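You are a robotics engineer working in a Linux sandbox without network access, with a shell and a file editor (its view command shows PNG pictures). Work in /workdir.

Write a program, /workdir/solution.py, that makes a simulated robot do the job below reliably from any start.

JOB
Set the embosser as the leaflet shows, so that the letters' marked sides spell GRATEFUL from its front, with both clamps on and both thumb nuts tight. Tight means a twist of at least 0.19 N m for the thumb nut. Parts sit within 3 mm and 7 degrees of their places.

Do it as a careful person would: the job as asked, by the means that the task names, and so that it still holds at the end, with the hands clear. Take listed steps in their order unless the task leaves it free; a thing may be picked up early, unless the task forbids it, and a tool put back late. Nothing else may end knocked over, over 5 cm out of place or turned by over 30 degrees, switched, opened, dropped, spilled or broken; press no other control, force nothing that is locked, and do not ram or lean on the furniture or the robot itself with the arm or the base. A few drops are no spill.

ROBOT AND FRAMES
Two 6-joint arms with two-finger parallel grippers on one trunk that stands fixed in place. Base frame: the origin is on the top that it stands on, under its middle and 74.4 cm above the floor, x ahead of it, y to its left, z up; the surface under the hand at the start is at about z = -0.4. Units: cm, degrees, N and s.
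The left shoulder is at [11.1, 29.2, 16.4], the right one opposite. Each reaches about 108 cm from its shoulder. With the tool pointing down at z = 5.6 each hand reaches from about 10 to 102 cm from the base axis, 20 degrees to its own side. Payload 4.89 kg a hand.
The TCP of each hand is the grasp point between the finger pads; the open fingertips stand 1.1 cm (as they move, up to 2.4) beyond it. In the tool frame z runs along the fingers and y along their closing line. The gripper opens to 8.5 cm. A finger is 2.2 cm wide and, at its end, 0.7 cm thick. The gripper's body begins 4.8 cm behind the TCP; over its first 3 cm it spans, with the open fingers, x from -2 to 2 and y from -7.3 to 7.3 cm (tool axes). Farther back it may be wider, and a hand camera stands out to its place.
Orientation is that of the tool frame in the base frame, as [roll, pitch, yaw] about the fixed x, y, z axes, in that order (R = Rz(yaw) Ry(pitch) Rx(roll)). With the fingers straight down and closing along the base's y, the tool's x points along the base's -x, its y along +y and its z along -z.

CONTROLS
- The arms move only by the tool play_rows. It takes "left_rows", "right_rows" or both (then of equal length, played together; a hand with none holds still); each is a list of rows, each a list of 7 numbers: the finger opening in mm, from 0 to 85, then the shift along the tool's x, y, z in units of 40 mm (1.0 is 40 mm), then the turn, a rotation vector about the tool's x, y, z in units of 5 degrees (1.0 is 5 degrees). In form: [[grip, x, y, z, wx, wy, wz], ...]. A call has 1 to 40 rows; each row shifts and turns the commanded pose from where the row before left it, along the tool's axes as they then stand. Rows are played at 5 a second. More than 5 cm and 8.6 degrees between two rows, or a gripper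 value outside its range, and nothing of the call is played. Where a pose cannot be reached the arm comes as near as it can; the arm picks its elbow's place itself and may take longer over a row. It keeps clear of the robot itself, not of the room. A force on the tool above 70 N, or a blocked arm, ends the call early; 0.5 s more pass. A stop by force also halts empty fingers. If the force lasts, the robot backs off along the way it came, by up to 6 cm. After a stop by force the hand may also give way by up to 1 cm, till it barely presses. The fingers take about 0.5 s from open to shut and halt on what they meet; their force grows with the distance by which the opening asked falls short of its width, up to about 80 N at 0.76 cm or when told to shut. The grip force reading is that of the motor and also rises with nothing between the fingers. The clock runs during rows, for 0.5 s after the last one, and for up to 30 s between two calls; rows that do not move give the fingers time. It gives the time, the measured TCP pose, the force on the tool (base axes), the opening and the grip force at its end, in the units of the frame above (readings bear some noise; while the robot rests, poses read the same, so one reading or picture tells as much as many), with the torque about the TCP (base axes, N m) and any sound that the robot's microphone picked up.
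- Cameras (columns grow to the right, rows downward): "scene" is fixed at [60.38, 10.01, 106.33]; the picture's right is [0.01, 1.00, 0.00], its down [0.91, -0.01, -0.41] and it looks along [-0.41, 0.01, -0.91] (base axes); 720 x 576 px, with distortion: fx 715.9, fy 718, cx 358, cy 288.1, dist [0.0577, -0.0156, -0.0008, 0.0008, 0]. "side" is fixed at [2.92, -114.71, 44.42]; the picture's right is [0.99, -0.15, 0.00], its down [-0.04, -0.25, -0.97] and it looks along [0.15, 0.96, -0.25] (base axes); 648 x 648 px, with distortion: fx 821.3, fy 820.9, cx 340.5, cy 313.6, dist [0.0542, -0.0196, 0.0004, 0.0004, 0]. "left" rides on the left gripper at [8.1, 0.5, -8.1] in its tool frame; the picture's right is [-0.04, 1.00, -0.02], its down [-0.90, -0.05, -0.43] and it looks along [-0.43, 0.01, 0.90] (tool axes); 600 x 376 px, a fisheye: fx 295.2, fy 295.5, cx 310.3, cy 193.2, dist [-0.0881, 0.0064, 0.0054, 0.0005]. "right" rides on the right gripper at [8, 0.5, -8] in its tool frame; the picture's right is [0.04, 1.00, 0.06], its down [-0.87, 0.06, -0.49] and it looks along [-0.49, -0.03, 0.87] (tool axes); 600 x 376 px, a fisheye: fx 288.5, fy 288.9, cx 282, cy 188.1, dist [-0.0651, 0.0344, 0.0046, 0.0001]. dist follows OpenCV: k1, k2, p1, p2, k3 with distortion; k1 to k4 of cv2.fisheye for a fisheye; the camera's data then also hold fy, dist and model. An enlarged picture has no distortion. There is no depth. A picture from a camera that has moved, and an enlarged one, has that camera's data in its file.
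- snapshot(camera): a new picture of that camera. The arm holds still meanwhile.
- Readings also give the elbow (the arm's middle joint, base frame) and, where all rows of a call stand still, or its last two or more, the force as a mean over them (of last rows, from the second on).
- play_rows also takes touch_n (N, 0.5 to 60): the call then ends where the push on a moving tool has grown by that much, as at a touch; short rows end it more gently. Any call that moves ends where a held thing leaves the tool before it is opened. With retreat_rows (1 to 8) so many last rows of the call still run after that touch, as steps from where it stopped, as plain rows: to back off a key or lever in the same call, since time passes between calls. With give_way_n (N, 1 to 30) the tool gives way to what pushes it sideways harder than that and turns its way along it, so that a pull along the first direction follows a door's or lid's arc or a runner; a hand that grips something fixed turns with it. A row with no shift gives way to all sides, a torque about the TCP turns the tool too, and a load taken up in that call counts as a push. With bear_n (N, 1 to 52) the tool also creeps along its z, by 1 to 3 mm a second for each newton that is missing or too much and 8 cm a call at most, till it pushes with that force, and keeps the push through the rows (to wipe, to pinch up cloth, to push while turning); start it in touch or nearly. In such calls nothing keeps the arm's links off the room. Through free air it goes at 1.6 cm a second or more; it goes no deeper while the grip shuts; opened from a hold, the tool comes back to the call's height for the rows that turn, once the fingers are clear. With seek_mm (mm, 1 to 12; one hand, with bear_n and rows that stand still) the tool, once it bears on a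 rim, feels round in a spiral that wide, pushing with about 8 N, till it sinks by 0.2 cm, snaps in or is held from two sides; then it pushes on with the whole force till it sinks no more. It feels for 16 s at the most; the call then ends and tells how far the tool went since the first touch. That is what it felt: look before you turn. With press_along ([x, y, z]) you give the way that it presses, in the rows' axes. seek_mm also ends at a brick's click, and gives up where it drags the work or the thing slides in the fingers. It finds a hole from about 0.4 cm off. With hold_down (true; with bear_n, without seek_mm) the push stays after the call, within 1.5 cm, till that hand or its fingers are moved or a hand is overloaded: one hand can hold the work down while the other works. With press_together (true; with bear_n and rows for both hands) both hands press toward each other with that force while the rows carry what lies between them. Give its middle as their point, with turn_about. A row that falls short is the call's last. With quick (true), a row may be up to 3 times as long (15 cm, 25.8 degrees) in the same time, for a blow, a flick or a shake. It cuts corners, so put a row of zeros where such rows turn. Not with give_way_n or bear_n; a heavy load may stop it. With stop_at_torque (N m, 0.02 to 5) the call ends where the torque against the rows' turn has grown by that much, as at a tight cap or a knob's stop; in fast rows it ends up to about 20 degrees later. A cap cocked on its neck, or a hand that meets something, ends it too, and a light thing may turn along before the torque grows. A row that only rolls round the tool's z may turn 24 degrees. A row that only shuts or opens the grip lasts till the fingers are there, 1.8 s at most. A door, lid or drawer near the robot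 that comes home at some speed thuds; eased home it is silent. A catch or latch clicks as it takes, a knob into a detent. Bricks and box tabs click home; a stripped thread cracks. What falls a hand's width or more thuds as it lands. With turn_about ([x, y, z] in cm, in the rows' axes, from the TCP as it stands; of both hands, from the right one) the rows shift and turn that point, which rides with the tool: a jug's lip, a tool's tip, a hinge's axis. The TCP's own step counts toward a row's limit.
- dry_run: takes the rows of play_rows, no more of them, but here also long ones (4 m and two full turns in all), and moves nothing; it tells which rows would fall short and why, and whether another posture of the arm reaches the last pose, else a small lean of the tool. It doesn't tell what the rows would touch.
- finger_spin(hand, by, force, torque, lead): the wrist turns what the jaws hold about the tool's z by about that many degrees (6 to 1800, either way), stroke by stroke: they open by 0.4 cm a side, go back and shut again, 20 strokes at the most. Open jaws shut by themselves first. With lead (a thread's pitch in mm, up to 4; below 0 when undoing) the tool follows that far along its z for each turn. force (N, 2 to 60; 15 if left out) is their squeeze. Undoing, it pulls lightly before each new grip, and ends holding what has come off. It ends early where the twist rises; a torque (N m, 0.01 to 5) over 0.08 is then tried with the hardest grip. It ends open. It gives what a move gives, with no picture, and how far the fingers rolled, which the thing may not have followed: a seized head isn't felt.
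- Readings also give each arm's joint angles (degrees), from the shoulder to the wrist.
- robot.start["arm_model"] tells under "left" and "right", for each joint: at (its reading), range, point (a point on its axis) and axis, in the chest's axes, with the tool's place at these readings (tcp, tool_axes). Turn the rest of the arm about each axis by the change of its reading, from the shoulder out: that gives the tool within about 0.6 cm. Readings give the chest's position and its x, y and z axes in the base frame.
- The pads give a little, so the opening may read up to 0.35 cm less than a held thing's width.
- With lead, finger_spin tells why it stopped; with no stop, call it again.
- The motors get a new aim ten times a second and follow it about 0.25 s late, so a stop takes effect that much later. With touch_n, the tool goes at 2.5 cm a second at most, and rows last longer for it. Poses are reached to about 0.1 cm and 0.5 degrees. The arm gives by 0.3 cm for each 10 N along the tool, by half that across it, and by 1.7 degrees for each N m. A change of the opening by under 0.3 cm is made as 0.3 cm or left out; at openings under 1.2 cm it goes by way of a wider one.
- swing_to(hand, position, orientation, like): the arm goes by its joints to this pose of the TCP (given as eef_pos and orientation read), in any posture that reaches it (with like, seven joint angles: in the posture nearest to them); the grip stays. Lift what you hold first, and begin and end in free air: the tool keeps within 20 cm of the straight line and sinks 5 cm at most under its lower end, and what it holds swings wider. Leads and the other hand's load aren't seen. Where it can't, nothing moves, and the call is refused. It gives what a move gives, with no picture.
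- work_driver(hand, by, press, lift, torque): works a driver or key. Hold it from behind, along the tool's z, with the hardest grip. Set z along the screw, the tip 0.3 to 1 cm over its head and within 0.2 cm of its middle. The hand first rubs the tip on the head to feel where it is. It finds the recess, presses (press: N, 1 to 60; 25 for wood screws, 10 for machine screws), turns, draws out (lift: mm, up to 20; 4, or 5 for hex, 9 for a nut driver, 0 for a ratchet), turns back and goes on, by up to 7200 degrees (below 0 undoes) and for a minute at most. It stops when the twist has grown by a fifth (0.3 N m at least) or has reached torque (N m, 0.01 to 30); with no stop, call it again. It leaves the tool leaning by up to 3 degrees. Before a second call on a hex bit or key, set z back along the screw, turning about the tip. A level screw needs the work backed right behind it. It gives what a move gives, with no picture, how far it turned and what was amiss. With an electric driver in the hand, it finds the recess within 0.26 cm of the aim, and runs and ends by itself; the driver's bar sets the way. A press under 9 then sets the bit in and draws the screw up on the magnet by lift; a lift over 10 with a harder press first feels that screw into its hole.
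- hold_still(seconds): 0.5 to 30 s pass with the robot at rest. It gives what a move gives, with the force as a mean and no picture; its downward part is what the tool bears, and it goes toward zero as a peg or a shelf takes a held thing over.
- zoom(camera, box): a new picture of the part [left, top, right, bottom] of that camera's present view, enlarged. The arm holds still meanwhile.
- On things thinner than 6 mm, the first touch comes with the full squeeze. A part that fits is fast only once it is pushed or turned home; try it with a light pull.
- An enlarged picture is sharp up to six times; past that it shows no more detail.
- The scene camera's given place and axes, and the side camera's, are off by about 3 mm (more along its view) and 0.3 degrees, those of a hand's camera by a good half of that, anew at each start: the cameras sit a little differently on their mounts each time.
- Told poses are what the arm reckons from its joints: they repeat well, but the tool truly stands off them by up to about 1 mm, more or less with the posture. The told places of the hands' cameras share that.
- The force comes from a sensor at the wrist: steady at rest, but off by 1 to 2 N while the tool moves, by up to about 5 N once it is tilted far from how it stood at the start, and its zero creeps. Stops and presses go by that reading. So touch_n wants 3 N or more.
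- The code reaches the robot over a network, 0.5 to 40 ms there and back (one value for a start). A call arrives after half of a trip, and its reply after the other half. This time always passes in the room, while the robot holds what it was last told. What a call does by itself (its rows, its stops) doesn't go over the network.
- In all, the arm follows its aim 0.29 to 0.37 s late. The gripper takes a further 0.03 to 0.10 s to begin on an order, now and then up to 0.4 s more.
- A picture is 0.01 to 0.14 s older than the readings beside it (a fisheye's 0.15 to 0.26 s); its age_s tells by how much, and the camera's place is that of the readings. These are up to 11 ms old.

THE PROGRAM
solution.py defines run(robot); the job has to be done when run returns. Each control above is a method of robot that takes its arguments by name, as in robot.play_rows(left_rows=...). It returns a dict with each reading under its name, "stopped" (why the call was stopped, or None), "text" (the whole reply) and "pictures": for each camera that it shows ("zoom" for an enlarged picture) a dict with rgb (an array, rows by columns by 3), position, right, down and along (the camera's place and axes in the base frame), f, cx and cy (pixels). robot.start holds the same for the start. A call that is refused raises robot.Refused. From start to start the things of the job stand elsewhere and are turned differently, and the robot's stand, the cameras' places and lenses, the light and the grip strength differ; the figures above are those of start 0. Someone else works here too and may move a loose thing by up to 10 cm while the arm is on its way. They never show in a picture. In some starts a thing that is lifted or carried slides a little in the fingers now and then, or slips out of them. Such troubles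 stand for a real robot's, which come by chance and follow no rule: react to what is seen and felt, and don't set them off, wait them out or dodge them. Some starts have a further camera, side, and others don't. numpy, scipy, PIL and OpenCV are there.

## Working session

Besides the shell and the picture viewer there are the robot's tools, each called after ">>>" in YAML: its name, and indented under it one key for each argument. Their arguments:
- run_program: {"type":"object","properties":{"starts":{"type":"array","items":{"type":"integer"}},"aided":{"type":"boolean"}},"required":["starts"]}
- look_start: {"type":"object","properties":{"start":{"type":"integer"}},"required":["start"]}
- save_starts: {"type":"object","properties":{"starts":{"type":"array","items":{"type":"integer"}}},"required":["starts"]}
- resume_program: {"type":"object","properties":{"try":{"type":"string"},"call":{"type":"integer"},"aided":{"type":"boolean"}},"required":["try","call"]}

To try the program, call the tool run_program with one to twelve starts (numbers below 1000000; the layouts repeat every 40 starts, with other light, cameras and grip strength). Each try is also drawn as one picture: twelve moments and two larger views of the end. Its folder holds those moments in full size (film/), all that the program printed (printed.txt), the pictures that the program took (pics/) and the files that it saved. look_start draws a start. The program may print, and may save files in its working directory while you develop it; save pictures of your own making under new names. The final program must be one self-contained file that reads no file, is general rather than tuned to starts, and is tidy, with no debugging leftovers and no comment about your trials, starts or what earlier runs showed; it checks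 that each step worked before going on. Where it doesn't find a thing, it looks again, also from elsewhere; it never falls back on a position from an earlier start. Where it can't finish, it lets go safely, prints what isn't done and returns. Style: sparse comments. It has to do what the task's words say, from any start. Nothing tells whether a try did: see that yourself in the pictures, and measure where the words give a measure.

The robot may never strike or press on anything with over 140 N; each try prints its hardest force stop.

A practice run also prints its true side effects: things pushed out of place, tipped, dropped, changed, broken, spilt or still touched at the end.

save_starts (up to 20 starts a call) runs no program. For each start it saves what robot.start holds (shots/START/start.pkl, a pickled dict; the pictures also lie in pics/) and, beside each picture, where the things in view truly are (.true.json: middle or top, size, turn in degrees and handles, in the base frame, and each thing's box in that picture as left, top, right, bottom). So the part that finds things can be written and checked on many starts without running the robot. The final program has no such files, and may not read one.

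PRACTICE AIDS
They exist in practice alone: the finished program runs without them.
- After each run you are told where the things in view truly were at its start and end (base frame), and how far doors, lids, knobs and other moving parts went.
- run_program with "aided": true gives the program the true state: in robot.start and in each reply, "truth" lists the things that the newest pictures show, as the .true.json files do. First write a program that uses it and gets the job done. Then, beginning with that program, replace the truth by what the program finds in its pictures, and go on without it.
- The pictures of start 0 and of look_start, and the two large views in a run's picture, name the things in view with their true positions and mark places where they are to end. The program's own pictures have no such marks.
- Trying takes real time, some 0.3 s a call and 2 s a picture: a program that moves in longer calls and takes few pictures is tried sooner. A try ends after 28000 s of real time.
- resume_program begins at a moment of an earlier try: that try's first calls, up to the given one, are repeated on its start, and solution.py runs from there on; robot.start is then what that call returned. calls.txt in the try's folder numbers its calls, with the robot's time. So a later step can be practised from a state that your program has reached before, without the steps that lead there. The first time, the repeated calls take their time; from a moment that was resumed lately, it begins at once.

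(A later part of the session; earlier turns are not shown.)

```bash
cd /workdir && cat src/40_models.py src/45_finder.py src/48_hand.py
```

```text
# ---------------------------------------------------------------- the embosser and its parts
# Sizes are nominal; one scale, measured on the rail, applies to all of them.
# Rail: x runs to the right as seen from the front, z = 0 is the channel's floor.
# Letter: the marked side and the top of the glyph face -y. Clamp: the hole is at the origin, the block at +x.

WORD = "GRATEFUL"
WIDTHS = {"G": 1.85, "R": 1.65, "A": 1.95, "T": 1.55, "E": 1.45, "F": 1.35, "U": 1.75, "L": 1.25,
          "P": 1.55, "K": 1.65}
GLYPHS = {  # outlines in tenths of a millimetre, with the metal on their left; a slash starts a hole
    "G": "-70,-29 -50,-52 -23,-67 23,-73 41,-70 73,-60 74,-31 26,-46 -10,-43 -26,-34 -38,-20 -44,0 -39,19 "
         "-25,34 -10,43 20,47 44,43 45,23 15,23 15,-3 77,-3 77,60 45,70 12,73 -22,67 -51,52 -70,30 -77,0",
    "R": "-67,-73 -4,-71 20,-59 29,-48 33,-28 25,-7 12,4 25,17 67,73 28,73 -6,27 -16,17 -35,14 -35,73 -67,73 "
         "/ -35,-47 -35,-13 -13,-15 -3,-21 0,-32 -6,-43 -14,-46",
    "A": "-82,73 -11,-73 11,-73 82,73 49,73 28,32 -28,32 -49,73 / 16,6 0,-25 -16,6",
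    "T": "-62,-73 62,-73 62,-46 15,-46 15,73 -15,73 -15,-46 -62,-46",
    "E": "-55,-73 54,-73 54,-46 -21,-46 -21,-14 51,-14 51,13 -21,13 -21,46 55,46 55,73 -55,73",
    "F": "52,-73 52,-46 -16,-46 -16,-17 52,-17 52,10 -16,10 -16,73 -52,73 -52,-73",
    "U": "-73,-73 -40,-73 -39,27 -25,41 0,47 25,41 39,27 40,-73 73,-73 73,15 68,39 53,58 29,69 0,73 -29,69 "
         "-53,58 -68,39 -73,15",
    "L": "-48,-73 -18,-73 -18,46 48,46 48,73 -48,73",
    "P": "25,-70 45,-60 56,-47 60,-31 56,-12 45,1 24,11 -24,14 -24,73 -60,73 -60,-73 0,-73 / -24,-46 -24,-13 "
         "8,-14 21,-23 22,-36 12,-45",
    "K": "-64,-67 -37,-67 -37,-17 14,-67 50,-67 -12,-3 64,67 24,67 -37,12 -37,67 -64,67",
}
HALF_DEPTH = 0.9
LETTER_HEIGHT = 2.45
FACE_HEIGHT = 2.6
TONGUE_HEIGHT = 1.0
BLOCK_START, BLOCK_END, BLOCK_HEIGHT = 2.5, 4.0, 2.2
NUT_RADIUS, NUT_HEIGHT = 1.29, 1.25
STUD_X, STUD_HEIGHT = 10.505, 2.145
RAIL_HEIGHT, WALL_HEIGHT = 1.58, 0.786
RAIL_HALF = np.array([12.5, 3.48])
STRIPE_LENGTH, STRIPE_Y = 13.04, -2.794
TRAY_FLOOR, TRAY_RIM = 0.43, 1.05


def rectangle(half_x, half_y, z, y=0.0):
    return [(-half_x, y - half_y, z), (half_x, y - half_y, z), (half_x, y + half_y, z), (-half_x, y + half_y, z)]


def glyph_loops(letter):
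    return [np.array([pair.split(",") for pair in loop.split()], float) / 100 for loop in GLYPHS[letter].split("/")]


@functools.cache
def rail_shape(scale):
    boxes = [((*-RAIL_HALF, -RAIL_HEIGHT), (*RAIL_HALF, -0.08))]
    lines = outline(rectangle(STRIPE_LENGTH / 2, 0.247, 0.02, STRIPE_Y))
    cylinders, rings, walls = [], [], []
    tab = 0.446 - RAIL_HEIGHT
    for side in (-1, 1):
        section = [(1.722, 0), (1.722, WALL_HEIGHT), (1.055, WALL_HEIGHT), (0.936, 0.645), (0.936, 0)]
        ends = [[(x, side * y, z) for y, z in section] for x in (-12.11, 12.11)]
        lines += [*zip(*ends), *outline(ends[0]), *outline(ends[1])]
        walls += [np.sort([ends[0][0], ends[1][i]], 0) for i in (2, 3)]
        boxes.append(np.sort([(side * 12.5, -1.165, -RAIL_HEIGHT), (side * 14.7, 1.165, tab)], 0))
        cylinders += [(side * STUD_X, 0, 0.298, 0, STUD_HEIGHT - 0.135), (side * 13.68, 0, 0.456, tab, tab + 0.31)]
        rings.append((side * STUD_X, 0, 0.195, STUD_HEIGHT))
    return Shape(scale, boxes, cylinders, rings, lines, walls)


def part_shape(kind, scale):
    if kind == "clamp":
        half = HALF_DEPTH - 0.02
        return Shape(scale, [((-1.18, -half, 0), (BLOCK_START, half, TONGUE_HEIGHT)),
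                             ((BLOCK_START, -half, 0), (BLOCK_END - 0.02, half, BLOCK_HEIGHT))],
                     rings=[(0, 0, 0.355, z) for z in (0, TONGUE_HEIGHT)])
    if kind == "nut":
        return Shape(scale, cylinders=[(0, 0, NUT_RADIUS, 0.09, NUT_HEIGHT - 0.09)],
                     rings=[(0, 0, r, z) for r in (0.328, NUT_RADIUS - 0.09) for z in (0, NUT_HEIGHT)])
    half = WIDTHS[kind] / 2
    relief = [line for loop in glyph_loops(kind) for line in outline([(x, y, FACE_HEIGHT) for x, y in loop])]
    return Shape(scale, [((-half, -HALF_DEPTH, 0), (half, HALF_DEPTH, LETTER_HEIGHT - 0.04))],
                 lines=outline(rectangle(half - 0.072, HALF_DEPTH - 0.072, LETTER_HEIGHT)), relief=relief)


def rests(kind):
    """The ways a part can lie, each with the number of quarter rolls that stand it up."""
    if kind == "nut":
        return [(turn(), 0), (turn(x=180), 0), (turn(x=90), 1)]
    sides = [(turn(), 0), (turn(x=90), 1), (turn(x=-90), 1), (turn(y=90), 1)]
    if kind == "clamp":
        return sides + [(turn(y=-18) @ turn(x=180), 2)]
    return sides + [(turn(y=-90), 1), (turn(x=180), 2)]


def resting(shape, rest, place, yaw):
    pose = turn(z=yaw) @ rest @ shift(*-shape.middle)
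    return shift(*place) @ shift(z=-apply(pose, shape.points)[:, 2].min()) @ pose


def flipped_nut(pose, scale):
    return pose @ shift(z=NUT_HEIGHT * scale) @ turn(x=180)


def stripe_places(view, centre, half_x, half_y):
    """Where red bars as long as the rail's stripe lie, as (middle, direction), the reddest first."""
    grid = level_grid(centre, half_x, half_y, 0.15)
    colours, shown = view.colours(grid)
    tone = np.log(cv2.GaussianBlur(colours, (0, 0), 1) + 25)
    ridge = cv2.morphologyEx(tone[..., 0] - tone[..., 1], cv2.MORPH_TOPHAT, np.ones((11, 11))) * shown
    bars = []
    for level in (0.2, 0.12):
        labels = ndimage.label(ridge > level, np.ones((3, 3)))[0]
        for label, window in enumerate(ndimage.find_objects(labels), 1):
            inside = labels[window] == label
            points = grid[window][inside]
            if len(points) > 100 and all(level_gap(points.mean(0), bar[1]) > 2 for bar in bars):
                spreads, axes = np.linalg.eigh(np.cov(points[:, :2].T))
                width, length = np.sqrt(12 * np.abs(spreads))
                if width < 1.4 and 0.75 < length / STRIPE_LENGTH < 1.2:
                    bars.append((np.percentile(ridge[window][inside], 80), points.mean(0), heading(axes[:, 1])))
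    return [bar[1:] for bar in sorted(bars, key=lambda bar: -bar[0])]


def match_rail(view, middle, direction):
    """The rail round a red bar, as (score, pose, scale)."""
    matches = []
    for scale in np.arange(0.88, 1.15, 0.02):
        poses = [shift(*middle) @ turn(z=direction + flip + skew) @ shift(y=-scale * STRIPE_Y)
                 for flip in (0, 180) for skew in (-1, 0, 1)]
        matches.append((*search([view], rail_shape(scale), poses, 1.2, 0.15)[0], scale))
    return max(matches, key=lambda match: match[0])


def measure_rail(views, pose, scale):
    """The rail's pose and scale, from close views of its left and right end and a rough guess."""
    shape, sights = rail_shape(scale), []
    for end, view in zip((-1, 1), views):
        guesses = [shift(z=z) @ pose @ turn(z=yaw) for z in np.arange(-2.0, 2.1, 0.4) for yaw in (-1, 0, 1)]
        _, rough = search([view], shape, guesses, 2.5, 0.1)[0]
        stud = shift(x=end * STUD_X * scale)
        seen, share = best_fit([view], shape, rough, rough @ stud, nudges(ys=(-0.1, 0, 0.1), zs=(-0.2, 0.2)),
                               [0.3, 0.3, 0.5, 0, 0, 1])
        note('view share', share, seen[:3, 3], heading(seen[:3, 0]))  #DEV
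        if share < 0.45:
            raise Trouble("the hand's camera did not make out the embosser")
        sights.append((seen @ stud)[:3, 3] - view.eye)
    # A larger rail farther off looks the same in one view; the way between the two views settles its size.
    baseline = (views[1].eye - views[0].eye) @ pose[:3, 0]
    growth = baseline / (2 * STUD_X * scale - (sights[1] - sights[0]) @ pose[:3, 0])
    left, right = (view.eye + growth * sight for view, sight in zip(views, sights))
    note('rail ends', left, right)  #DEV
    return shift(*(left + right) / 2) @ turn(z=heading(right - left)), growth * scale


# ---------------------------------------------------------------- finding parts

@dataclass(eq=False)
class Part:
    kind: str
    shape: Shape
    pose: np.ndarray
    score: float = 0.0
    inspected: bool = False     # measured from several sides

    @property
    def middle(self):
        return apply(self.pose, self.shape.middle)

    @property
    def points(self):
        return apply(self.pose, self.shape.points)

    @property
    def rolls(self):
        return max(rests(self.kind), key=lambda rest: rest[0][2, :3] @ self.pose[2, :3])[1]

    def fitted(self, views, changes, spread, screens=(), axes=np.eye(3)):
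        pose, share = best_fit(views, self.shape, self.pose, frame(axes, self.middle), changes, spread, screens)
        return replace(self, pose=pose, score=share)

    def slid_to(self, level, eye):
        """The part moved along the line of sight so that it stands at the level."""
        sight = apply(self.pose, [*self.shape.middle[:2], self.shape.high[2]]) - eye
        return replace(self, pose=shift(*sight * (level - self.points[:, 2].min()) / sight[2]) @ self.pose)

    def overlaps(self, others):
        for other in others:
            local = apply(invert(other.pose), np.r_[self.points, [self.middle]])
            if np.all((local > other.shape.low + 0.45) & (local < other.shape.high - 0.45), 1).any() \
                    or np.linalg.norm(self.middle - other.middle) < 1.0:
                return True
        return False


class Finder:
    """Finds and measures loose parts in pictures."""

    CELL, PATCH = 0.11, 23
    YAWS = np.arange(0, 360, 7.5)

    def __init__(self, scale):
        self.scale = scale
        self.shapes = {kind: part_shape(kind, scale) for kind in [*WIDTHS, "clamp", "nut"]}
        self.ink = {}
        for letter in WIDTHS:
            ink = np.zeros((301, 301), np.float32)
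            cv2.fillPoly(ink, [np.rint(100 * loop + 150).astype(np.int32) for loop in glyph_loops(letter)], 1.0)
            self.ink[letter] = cv2.GaussianBlur(ink, (0, 0), 5)
        reach = self.PATCH // 2 * self.CELL
        patch = level_grid([0, 0, 0], reach, reach, self.CELL)
        masks, stencils = [], []
        for letter, yaw in itertools.product(WIDTHS, self.YAWS):
            local = apply(turn(z=-yaw), patch)[..., :2]
            mask = np.all(np.abs(local) < self.face_half(letter), -1)
            ink = sample(self.ink[letter], 100 * local + 150)
            masks.append(mask.ravel())
            stencils.append(unit(((ink - ink[mask].mean()) * mask).ravel()))
        self.masks, self.stencils = np.float32(masks).T, np.float32(stencils).T

    @staticmethod
    def face_half(letter):
        return WIDTHS[letter] / 2 - 0.13, HALF_DEPTH - 0.13

    def part(self, kind, pose):
        return Part(kind, self.shapes[kind], pose)

    def letter_guesses(self, view, floor, half):
        """Upright letters standing at the floor point's height, by their glyphs."""
        step, rim = self.CELL * self.scale, self.PATCH // 2
        grid = level_grid(floor + FACE_HEIGHT * self.scale * UP, half + rim * step, half + rim * step, step)
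        pixels = view.project(grid)
        tone = sample(view.tone(max(1.0, 0.4 * step * view.pixels_per_cm(floor))), pixels)[..., :2].mean(2)
        contrast = cv2.blur(tone ** 2, (11, 11)) - cv2.blur(tone, (11, 11)) ** 2
        lively = (contrast > 0.1 ** 2) & ndimage.minimum_filter(view.inside(pixels), 17)
        lively, grid = lively[rim:-rim, rim:-rim], grid[rim:-rim, rim:-rim]
        patches = np.lib.stride_tricks.sliding_window_view(np.exp(tone - 5), (self.PATCH, self.PATCH))[lively]
        patches = patches.reshape(-1, self.PATCH ** 2)
        spread = patches ** 2 @ self.masks - (patches @ self.masks) ** 2 / self.masks.sum(0)
        matches = patches @ self.stencils / np.sqrt(spread + 0.1)
        best, rows = np.zeros(lively.shape), np.cumsum(lively).reshape(lively.shape) - 1
        best[lively] = matches.max(1)
        guesses = []
        for i, j in peaks(best, 0.8 / step, 24):
            if best[i, j] > 0.55:
                for letter, scores in zip(WIDTHS, matches[rows[i, j]].reshape(len(WIDTHS), -1)):
                    if scores.max() > best[i, j] - 0.1:
                        pose = shift(*grid[i, j, :2], floor[2]) @ turn(z=self.YAWS[scores.argmax()])
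                        guesses.append(self.part(letter, pose))
        return guesses

    def outline_guesses(self, view, kind, floor, half, count):
        yaws = [0] if kind == "nut" else np.arange(0, 360, 4)
        poses = [shift(*floor) @ turn(z=yaw) @ shift(x=-self.shapes[kind].middle[0]) for yaw in yaws]
        return [self.part(kind, pose) for _, pose in search([view], self.shapes[kind], poses, half, 0.12, count=count)]

    def likeness(self, view, part, screens=()):
        """How well the part's top shows its glyph or its hole, up to 1; None if the top is out of sight."""
        letter = part.kind in WIDTHS
        height = {"clamp": TONGUE_HEIGHT, "nut": NUT_HEIGHT}.get(part.kind, LETTER_HEIGHT)
        face = level_grid([0, 0, height], *(self.face_half(part.kind) if letter else (0.75, 0.75)), 0.04)
        places = apply(part.pose, self.scale * face)
        colours, shown = view.colours(places)
        sight = unit(apply(invert(part.pose), view.eye) / self.scale - face)
        shown &= ~screened(places, view.eye, screens) & (sight[..., 2] > 0.4)
        if shown.mean() < 0.6:
            return None
        if not letter:
            odd = np.linalg.norm(colours - np.median(colours[shown], 0), axis=2)
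            return correlation(odd[shown], np.hypot(face[..., 0], face[..., 1])[shown] < 0.34)
        # The glyph's flanks may look as bright as its top or as dark as its ground.
        layers = [sample(self.ink[part.kind], 100 * (face + sight * rise / np.maximum(sight[..., 2:], 0.4)) + 150)
                  for rise in np.linspace(0, FACE_HEIGHT - LETTER_HEIGHT, 3)]
        return max(correlation(colours[shown][:, :2].sum(1), np.maximum(layers[-1], flank * np.max(layers, 0))[shown])
                   for flank in (0, 0.5, 1))

    @staticmethod
    def right_colour(view, part):
        """Whether the part is dark grey or brass, as it should be, against what lies round it."""
        middle = view.project(part.middle)
        spokes = view.project(part.points) - middle
        inner, outer = sample(view.tone(1.5), middle + [0.8 * spokes, 1.6 * np.abs(spokes).max() * unit(spokes)])
        yellow = np.percentile(inner @ YELLOW, 70) - np.percentile(outer @ YELLOW, 40)
        part.tint = yellow, np.median(inner) - np.percentile(outer, 70)  #DEV
        if part.kind == "clamp":
            return abs(yellow) < 0.2 and np.median(inner) < np.percentile(outer, 70) - 0.1
        return yellow > 0.3

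    def standing(self, view, floor, half):
        """The upright parts in a square round the floor point."""
        guesses = self.letter_guesses(view, floor, half)
        for kind in ("clamp", "nut"):
            guesses += self.outline_guesses(view, kind, floor, half, 8)
        rated = []
        self.rated = []  #DEV
        for guess in guesses:
            part = guess.fitted([view], nudges(), [0.2, 0.2, 0, 0, 0, 5])
            likeness, letter = self.likeness(view, part) or 0.0, part.kind in WIDTHS
            self.rated.append((likeness, part))  #DEV
            needed = 0.82 if letter or not self.right_colour(view, part) else 0.7
            if likeness > needed and part.score > (0.55 if part.kind in WORD else 0.4):
                rated.append((likeness + 0.2 * part.score + letter, part))
        parts = []
        for _, part in sorted(rated, key=lambda entry: -entry[0]):
            if not repeats(part, parts):
                parts.append(part)
        return parts

    def lying(self, views, kind, floor, half, rises, known):
        """The likeliest poses of a part that may lie any way up round the floor point, the best first."""
        shape = self.shapes[kind]
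        guesses = []
        for rest, _ in rests(kind):
            poses = [resting(shape, rest, floor, yaw) for yaw in range(0, 360, 6 if kind == "clamp" else 10)]
            found = [(score, self.part(kind, pose)) for score, pose in search(views, shape, poses, half, 0.12, rises, 30)]
            guesses += [(score, part) for score, part in found if not part.overlaps(known)
                        and np.mean([self.right_colour(view, part) for view in views]) > 0.5][:2]
        screens = [(other.shape, other.pose) for other in known if level_gap(other.middle, floor) < half + 4]
        tilts = [turn()] + [turn(*14 * toward(angle)) for angle in range(0, 360, 90)]
        parts = [part.fitted(views, tilts, [0.3, 0.3, 0.3, 8, 8, 8], screens)
                 for _, part in sorted(guesses, key=lambda guess: -guess[0])[:6]]
        note('lying', kind, *[(round(g, 2)) for g, _ in sorted(guesses, key=lambda guess: -guess[0])[:6]], '|', *[f'{p.score:.2f}/{p.rolls}@{p.middle[0]:.1f},{p.middle[1]:.1f}' for p in parts])  #DEV
        return sorted(parts, key=lambda part: -part.score)


def correlation(a, b):
    return float(unit(a - a.mean()) @ unit(b - b.mean()))


def repeats(part, others):
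    """Whether the part takes the room of another, or is a letter that is there already."""
    return part.overlaps(others) or part.kind in WIDTHS and any(other.kind == part.kind for other in others)


# ---------------------------------------------------------------- the gripper, in the tool's frame

BODY_BOXES = [((-2, -7, -8), (2, 7, -3.8)), ((-4, -4.5, -18), (4, 4.5, -8.6)), ((6.3, -1.3, -11.6), (9.7, 1.8, -8.6))]


def tip_reach(opening):
    """How far the fingertips stand beyond the TCP."""
    return np.interp(opening, [0, 1.9, 3, 4, 6, 8.5], [2.36, 2.42, 2.35, 2.25, 1.87, 1.1])


@functools.cache
def hand_boxes(opening):
    """Pads, their backings, knuckles, body and camera."""
    half, tip = opening / 2, tip_reach(opening)
    finger = np.array([((-1.1, half, tip - 3.75), (1.1, half + 0.7, tip)),
                       ((-0.75, half + 0.6, tip - 4.5), (0.75, half + 1.35, tip - 0.6)),
                       ((-1.4, half + 0.2, -3.8), (1.4, half + 3.2, tip - 3.8))])
    return np.array([np.sort(box * [1, side, 1], 0) for box in finger for side in (1, -1)] + BODY_BOXES)


def pad_shape(opening):
    """The lines of the wide open pads that show clearly in the hand's camera."""
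    half, lines = opening / 2 + 0.01, []
    for side in (-1, 1):
        strip = [(0.125, -2.58), (0.665, -2.58), (0.665, 0.835), (0.125, 0.835)]
        lines += outline([(1.1, side * (half + y), z) for y, z in strip])
        lines += [[(x, side * half, 1.145) for x in (-0.8, 0.8)], [(-1.065, side * half, z) for z in (-2.4, 0.7)]]
    return Shape(1.0, lines=lines)


def finger_shape(opening):
    return Shape(1.0, hand_boxes(opening)[:4] + [[-0.08, -0.03, -0.08], [0.08, 0.03, 0.08]])


def clearance(tool, opening, points):
    """The least distance between the hand and the points."""
    local = apply(invert(tool), points).T[:, None]
    low, high = hand_boxes(opening).transpose(1, 2, 0)[..., None]
    return np.maximum(low - local, local - high).max(0).min(initial=9.0)


def lowest(tool, opening):
    """The height of the hand's lowest corner."""
    return tool[2, 3] + (hand_boxes(opening) * tool[2, :3]).min(1).sum(1).min()
```

```bash
cd /workdir && cat src/50_arm.py src/60_grasp.py src/65_ground.py
```

```text
# ---------------------------------------------------------------- arms

class Arm:
    """One arm with its gripper and hand camera."""

    FOLD_LIMIT = 15.9   # least distance from shoulder to wrist
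    SPIN_LIMIT = 168.0
    HIGH = 38.0         # above everything on the bench

    def __init__(self, robot, side):
        self.robot, self.side = robot, side
        self.mirror = 1.0 if side == "left" else -1.0
        start = robot.start
        model = start["arm_model"][side]
        joints = np.array(model["point"]) + start["chest position"]
        axes = np.array(model["axis"])
        self.base = joints[0]
        self.upper = np.linalg.norm(np.cross(joints[3] - joints[1], axes[1]))
        self.fore = np.linalg.norm(np.cross(joints[4] - joints[3], axes[1]))
        self.offset = (joints[5] - joints[0]) @ axes[1]
        self.knuckle = abs((joints[6] - joints[5]) @ axes[5])
        self.length = abs((np.array(model["tcp"]) - model["point"][5]) @ axes[6])
        self.read(start)
        self.aim = self.pose
        self.opening = min(self.width, 8.5)
        self.lens = View(start["pictures"][side])
        self.mount = invert(self.pose) @ self.lens.pose
        self.fix, self.fix_share = np.eye(4), 0.5
        self.calibrate(self.lens)

    def read(self, reply):
        def value(name):
            return reply[f"{self.side}_{name}"]
        axes = Rotation.from_euler("xyz", value("orientation"), degrees=True).as_matrix()
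        self.pose = frame(axes, value("eef_pos"))
        self.force = np.array(value("ft_force"))
        self.width = value("gripper_width")
        self.reply = reply
        return reply

    @property
    def holding(self):
        return self.width > self.opening + 0.15

    # kinematics

    def posture(self, position, axis):
        """The arm's plane (along, across), its second wrist axis and the wrist's place from the shoulder."""
        hub = position - self.length * axis - self.base
        radius = max(np.hypot(hub[0], hub[1]), abs(self.offset) + 0.01)
        along = toward(heading(hub) - np.degrees(np.arcsin(self.offset / radius)))
        across = np.cross(UP, along)
        knuckle = unit(np.cross(axis, across))
        return along, across, knuckle, hub - self.knuckle * knuckle - self.offset * across

    def spin_of(self, pose):
        knuckle = self.posture(pose[:3, 3], pose[:3, 2])[2]
        return self.mirror * heading(-knuckle @ pose[:3, :2])

    def pose_from(self, position, axis, spin):
        knuckle = self.posture(position, axis)[2]
        axes = np.stack([-knuckle, np.cross(knuckle, axis), axis], 1)
        return frame(axes, position) @ turn(z=-self.mirror * spin)

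    def rooms(self, position, axis):
        """How much farther the arm could fold, and how much farther it could stretch."""
        along, _, _, wrist = self.posture(position, axis)
        span = np.linalg.norm(wrist)
        return min(span - self.FOLD_LIMIT, wrist @ along - 3.0), self.upper + self.fore - 1.5 - span

    def reach_room(self, pose):
        """How far the pose lies inside the arm's range; negative if outside."""
        return min(*self.rooms(pose[:3, 3], pose[:3, 2]), (self.SPIN_LIMIT - abs(self.spin_of(pose))) / 3)

    def in_range(self, position, axis, spin):
        """The pose, moved toward or away from the arm's base as far as the arm needs."""
        for _ in range(200):
            fold, stretch = self.rooms(position, axis)
            if min(fold, stretch) > -0.2:
                break
            outward = toward(heading(position - self.length * axis - self.base))
            position = position + 0.2 * np.sign(stretch - fold) * outward
        return self.pose_from(position, axis, spin)

    def displaced(self, pose, step):
        return self.in_range(pose[:3, 3] + step, pose[:3, 2], self.spin_of(pose))

    def hull(self, pose):
        """Low and outlying points of the gripper's body, the camera and the wrist."""
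        _, across, knuckle, _ = self.posture(pose[:3, 3], pose[:3, 2])
        joints = pose[:3, 3] - np.cumsum([self.length * pose[:3, 2], self.knuckle * knuckle, self.offset * across], 0)
        balls = joints[:, None] + corners([(-4, -4, -7), (4, 4, -7)])
        return np.concatenate([*balls, *(apply(pose, corners(box)) for box in BODY_BOXES)])

    # paths

    def path(self, start, goal, step=4.0):
        """Poses along a straight line, bent to stay within the range of the arm and its wrist."""
        spins = self.spin_of(start), self.spin_of(goal)
        count = int(max(np.linalg.norm(goal[:3, 3] - start[:3, 3]) / step, abs(spins[1] - spins[0]) / 7)) + 1
        return [self.in_range((1 - t) * start[:3, 3] + t * goal[:3, 3], unit((1 - t) * start[:3, 2] + t * goal[:3, 2]),
                              (1 - t) * spins[0] + t * spins[1]) for t in np.arange(1, count) / count] + [goal]

    def route(self, goals, step=4.0):
        poses = [self.aim]
        for goal in goals:
            if pose_gap(poses[-1], goal) > 0.001:
                poses += self.path(poses[-1], goal, step)
        return poses[1:]

    def rows(self, poses, longest=4.8, widest=8.2):
        rows, here = [], self.aim
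        for pose in poses:
            change = invert(here) @ pose
            swing = turn_of(change)
            count = int(max(np.linalg.norm(change[:3, 3]) / longest, np.linalg.norm(swing) / widest)) + 1
            for i in range(count):
                step = turn(*(-swing * i / count))[:3, :3] @ change[:3, 3] / count
                rows.append([10.0 * self.opening, *(step / 4).tolist(), *(swing / count / 5).tolist()])
            here = pose
        return rows

    def still(self, count):
        return [[10.0 * self.opening, 0, 0, 0, 0, 0, 0]] * count

    def ways_to(self, goal, height):
        """Waypoints up to the height, across and down; to and from behind the base they go round, high up."""
        ends = [pose[:3, 3] - self.base for pose in (self.aim, goal)]
        bearings = [60 * self.mirror + wrap(heading(end) - 60 * self.mirror) for end in ends]
        far = max(np.abs(bearings)) > 122
        height = self.HIGH if far else height
        first, last = (self.displaced(pose, max(height - pose[2, 3], 0) * UP) for pose in (self.aim, goal))
        between = []
        if far:
            polar = np.array([[bearing, np.clip(np.hypot(*end[:2]), 30, 50), pose[2, 3], self.spin_of(pose)]
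                              for bearing, end, pose in zip(bearings, ends, (first, last))])
            for t in np.linspace(0, 1, int(abs(bearings[1] - bearings[0]) / 15) + 2)[1:-1]:
                bearing, radius, z, spin = (1 - t) * polar[0] + t * polar[1]
                axis = unit((1 - t) * first[:3, 2] + t * last[:3, 2])
                between.append(self.in_range(self.base * [1, 1, 0] + radius * toward(bearing) + z * UP, axis, spin))
        yield [first, *between, last, goal]
        across = between or self.path(first, last)
        for swerve in ([10, 0, 0], [15, 0, 15]):
            middles = between or [across[len(across) // 2]]
            yield [first, *(self.displaced(middle, swerve) for middle in middles), last, goal]

    def passes(self, way):
        """Whether the robot itself finds the way in reach and clear of its own body."""
        poses = self.route(way)
        rows = self.rows(poses[::-(len(poses) // 36 + 1)][::-1], 100, 100)
        if not rows:
            return True
        try:
            answer = self.robot.dry_run(**{f"{self.side}_rows": rows})["text"]
        except self.robot.Refused:
            return False
        if "fall short" in answer: note('dry', len(rows), answer.replace('hand would fall short', '').replace('the arm would', '')[:130])  #DEV
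        return "fall short" not in answer

    def reaches(self, goal):
        return self.reach_room(goal) > 0.3 and any(map(self.passes, self.ways_to(goal, goal[2, 3] + 6)))

    # moves

    def play(self, poses, pause=3, **options):
        """Runs through the poses; tells why the arm stopped early, if it did."""
        line = [self.aim, *poses]
        rows = self.rows(poses) + self.still(pause)
        for i in range(0, len(rows), 40):
            stopped = self.read(self.robot.play_rows(**{f"{self.side}_rows": rows[i:i + 40]}, **options))["stopped"]
            if stopped:
                self.aim = nearest_on(line, self.pose)
                if 'asked' not in stopped: note('STOP', stopped, pose_error(self.aim, self.pose), self.pose[:3, 3], [l for l in self.reply['text'].split('\n') if not l.startswith(('left_', 'right_', 'chest', 'stopped')) and 'allow' not in l])  #DEV
                return stopped
        self.aim = line[-1]
        if pose_gap(self.aim, self.pose) > 0.8 + 0.01 * level_gap(line[0][:3, 3], line[-1][:3, 3]):
            note('GAP', pose_error(self.aim, self.pose), [l for l in self.reply['text'].split('\n') if not l.startswith(('left_', 'right_', 'chest'))])  #DEV
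            self.aim = self.pose
            return "it fell short"
        return None

    def move(self, *goals, step=4.5):
        stopped = self.play(self.route(goals, step))
        if stopped:
            raise Trouble(f"the {self.side} arm did not get there: {stopped}")
        # Rows are relative, so the reckoned aim is drawn toward the readings to keep it from drifting.
        error = pose_error(self.aim, self.pose)
        if np.linalg.norm(error) > 0.2: note('resync', error)  #DEV
        weight = 1.0 if np.linalg.norm(error[:3]) > 0.08 else 0.5
        self.aim = self.aim @ shift(*weight * error[:3]) @ turn(*0.8 * error[3:])

    def go(self, goal, height, step=4.5):
        ways = (way for level in (height, min(height, goal[2, 3] + 6)) for way in self.ways_to(goal, level))
        way = next(filter(self.passes, ways), None)
        if way is None:
            raise Trouble(f"the {self.side} arm finds no way")
        self.move(*way, step=step)

    def rise(self, distance, step=4.5):
        self.move(self.displaced(self.aim, distance * UP), step=step)

    def feel(self, goals, force, step=0.4):
        """Moves through the goals until the tool touches something; tells whether it did."""
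        return self.play(self.route(goals, step), 2, touch_n=force) is not None

    def ease_down(self, height, rest):
        """Steps down toward the height, yielding to sideways pushes, so that bevels lead what is held."""
        for _ in range(30):
            push = self.force - rest
            if self.pose[2, 3] < height or push[2] > 8:
                break
            self.play([shift(*0.03 * np.clip(push[:2], -3, 3), -0.12) @ self.aim], 2)
            note('    ease', self.pose[2, 3] - height, self.force - rest)  #DEV

    def grip(self, opening):
        self.opening = float(np.clip(opening, 0.0, 8.5))
        self.play([], 3)

    def park(self):
        rest = self.pose_from(self.base * [1, 1, 0] + 48 * toward(125 * self.mirror) + self.HIGH * UP, -UP, 0.0)
        if pose_gap(rest, self.aim) > 1:
            self.go(rest, self.HIGH)

    # camera

    def calibrate(self, view):
        """Corrects the camera's told place by where the view shows the open fingers."""
        changes = nudges((-0.25, 0, 0.25), (-0.25, 0, 0.25), (-0.3, 0.3))
        seen, share = best_fit([view], pad_shape(self.width), self.pose, view.pose, changes, [0.2, 0.2, 0.4, 0, 0, 0.2])
        if share > self.fix_share:
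            self.fix, self.fix_share = invert(self.mount) @ invert(seen) @ view.pose, share
        note('CAL', self.side, share, self.fix[:3, 3], turn_of(self.fix))  #DEV

    def viewpoints(self, target, distance, yaw, lean):
        """Poses from which the camera sees the target, each with how far it is off the wished yaw and lean."""
        ahead = self.mount[:3, 3] + distance * turn(y=-18)[:3, 2]
        for swing, tip in itertools.product(range(-90, 91, 30), range(-20, 41, 10)):
            pose = pointing_down(target, yaw + swing, tip) @ shift(*-ahead)
            if self.reach_room(pose) > 0.5:
                yield abs(swing) + abs(tip - lean), pose

    def snapshot(self):
        return View(self.robot.snapshot(camera=self.side)["pictures"][self.side], self.fix)

    def zoom(self, point, radius):
        camera = self.pose @ self.mount @ self.fix
        return zoom_on(self.robot, self.side, self.lens, camera, point, radius, self.fix)


def zoom_on(robot, name, lens, camera, point, radius, fix=np.eye(4)):
    """An enlarged picture of a ball round the point."""
    middle = lens.project(point, camera)
    half = np.clip(lens.focal * np.arctan(radius / np.linalg.norm(camera[:3, 3] - point)), 40, min(lens.size) / 2)
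    middle = np.clip(middle, half, lens.size - half)
    box = [int(round(v)) for v in (*(middle - half), *(middle + half))]
    return View(robot.zoom(camera=name, box=box)["pictures"]["zoom"], fix)


# ---------------------------------------------------------------- grasps

@dataclass(eq=False)
class Grasp:
    hold: np.ndarray    # the tool's pose in the part's frame
    width: float
    opening: float
    cost: float


def handles(kind, scale):
    """Where a part can be gripped: frames with y along the closing line, and the half sizes of a box there."""
    if kind == "nut":
        found = [([0, 0, NUT_HEIGHT / 2], yaw, [0.7, NUT_RADIUS, 0.5]) for yaw in range(0, 180, 15)]
    elif kind == "clamp":
        found = [([(BLOCK_START + BLOCK_END) / 2, 0, 1.1], 0, [0.72, HALF_DEPTH, 1.1]),
                 ([1.4, 0, 0.5], 0, [1.1, HALF_DEPTH, 0.5]), ([1.4, 0, 0.5], 90, [HALF_DEPTH, 2.6, 0.5])]
    else:
        half, middle = WIDTHS[kind] / 2, LETTER_HEIGHT / 2
        found = [([0, 0, middle], 0, [half, HALF_DEPTH, middle]), ([0, 0, middle], 90, [HALF_DEPTH, half, middle])]
    return [(shift(*scale * np.array(at)) @ turn(z=yaw), scale * np.array(half)) for at, yaw, half in found]


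def pad_places(handle, half, axes, ground):
    """Tool poses with these axes in which the pads cover enough of the handle, each with a cost, the firmest first."""
    face = level_grid([0, 0, 0], half[0] - 0.06, half[2] - 0.06, 0.1)[..., [0, 2, 1]].reshape(-1, 3)
    face = face @ handle[:3, :3].T @ axes
    level = unit(np.cross(UP, axes[:, 1]))
    upward = np.cross(axes[:, 1], level)
    found = []
    for offset, height in itertools.product(np.arange(-1.5, 1.51, 0.15), (0.3, 0.5, 0.8, 1.15, 1.5, 1.8)):
        rise = ground + height + 1.1 * abs(axes[2, 0]) + (half[1] + 1) * abs(axes[2, 1]) - handle[2, 3]
        tips = offset * level + rise / upward[2] * upward
        local = face - tips @ axes
        area = 0.01 * np.sum((np.abs(local[:, 0]) < 1.1) & (local[:, 2] < 0))
        if area > 0.3:
            origin = handle[:3, 3] + tips - tip_reach(2 * half[1]) * axes[:, 2]
            found.append((0.2 * abs(offset) - np.log(area), frame(axes, origin)))
    return sorted(found, key=lambda entry: entry[0])


def grasps(part, places, obstacles, lean, suits):
    """For each handle, either way round, the best grasp that keeps the hand off the obstacles and that suits."""
    for (place, half), sign in itertools.product(places, (1, -1)):
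        handle, width = part.pose @ place, 2 * half[1]
        across = sign * handle[:3, 1]
        if abs(across[2]) > 0.65:
            continue
        level = unit(np.cross(UP, across))
        axes = np.stack([level, across, np.cross(level, across)], 1) @ turn(y=lean)[:3, :3]
        found = []
        for cost, tool in pad_places(handle, half, axes, part.points[:, 2].min()):
            hold = invert(part.pose) @ tool
            if len(found) < 4 and suits(hold, width):
                for spare in (0.9, 0.6, 0.4):
                    room = clearance(tool, width + spare, obstacles)
                    if room > 0.1:
                        found.append(Grasp(hold, width, width + spare,
                                           cost + 0.3 / spare + 0.08 / min(room, 1.0) + 4 * abs(across[2])))
                        break
        if found:
            yield min(found, key=lambda grasp: grasp.cost)


# ---------------------------------------------------------------- the table top

class Ground:
    """A map of the table round the rail: the trays, the bare spots, and how tall other things may be."""

    STEP = 0.3
    ROW, JAR, LEAFLET = 4.5, 11.0, 27.0     # heights allowed for the work, for small things and for wide ones

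    def __init__(self, view, rail, scale):
        self.level = rail[2, 3] - RAIL_HEIGHT * scale
        self.grid = level_grid([*rail[:2, 3], self.level + TRAY_FLOOR], 45, 70, self.STEP)
        pixels = view.project(self.grid)
        tone, shown = sample(view.tone(1.0), pixels), view.inside(pixels)
        beyond_rail = (np.abs(apply(invert(rail), self.grid)[..., :2]) - scale * (RAIL_HALF + [2.2, 0])).max(2)
        tone = tone - np.percentile(tone[(beyond_rail > 1) & (beyond_rail < 5)], 70, 0)
        slope = np.hypot(*np.gradient(cv2.GaussianBlur(tone, (0, 0), 0.7), axis=(0, 1))).max(2)
        busy = (slope - cv2.blur(slope, (9, 9)) > 0.012) | (tone.min(2) < -0.6) | (np.ptp(tone, 2) > 0.15) | ~shown
        self.bare = self.STEP * ndimage.distance_transform_edt(~busy & (beyond_rail > 0))

        labels = ndimage.label(shown & (tone.max(2) < -0.55))[0]
        yellow = tone @ YELLOW
        self.in_tray, trays = np.zeros(shown.shape, bool), []
        for label in np.flatnonzero(np.bincount(labels.ravel())[1:] > 40 / self.STEP ** 2) + 1:
            patch = ndimage.binary_fill_holes(labels == label)
            specks = self.grid[ndimage.binary_erosion(patch) & (yellow > np.median(yellow[patch]) + 0.2)]
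            if len(specks) > 15:
                patch &= np.linalg.norm(self.grid - np.median(specks, 0), axis=2) < 18
                trays.append((len(specks), self.grid[patch].mean(0)))
                self.in_tray |= patch
        self.trays = [place for _, place in sorted(trays, key=lambda tray: -tray[0])]

        low = self.in_tray | (beyond_rail < 0)
        tall = busy & (self.STEP * ndimage.distance_transform_edt(~low) > 2.2)
        grown = self.STEP * ndimage.distance_transform_edt(~tall) < 3.5
        depth = self.STEP * ndimage.distance_transform_edt(grown) - 3.0
        self.tops = self.level + np.where(depth > 0, np.clip(6 + 1.7 * depth, self.JAR, self.LEAFLET), self.ROW * low)

    def cells(self, points):
        index = np.rint((points - self.grid[0, 0])[..., :2] / self.STEP).astype(int)
        return tuple(np.clip(index, 0, np.subtract(self.bare.shape, 1)).T)

    def headroom(self, points):
        return (points[:, 2] - self.tops[self.cells(points)]).min()

    def spots(self, start, end):
        """Bare places near the way from one point to another, the handiest first."""
        way = sum(np.linalg.norm(self.grid - point, axis=2) for point in (start, end))
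        merit = np.where(self.bare > 3.5, 4 * np.minimum(self.bare, 8) - way, -1e3 - way)
        return [np.array([*self.grid[i, j, :2], self.level])
                for i, j in peaks(merit, 3 / self.STEP, 4) if self.bare[i, j] > 3.5]
```

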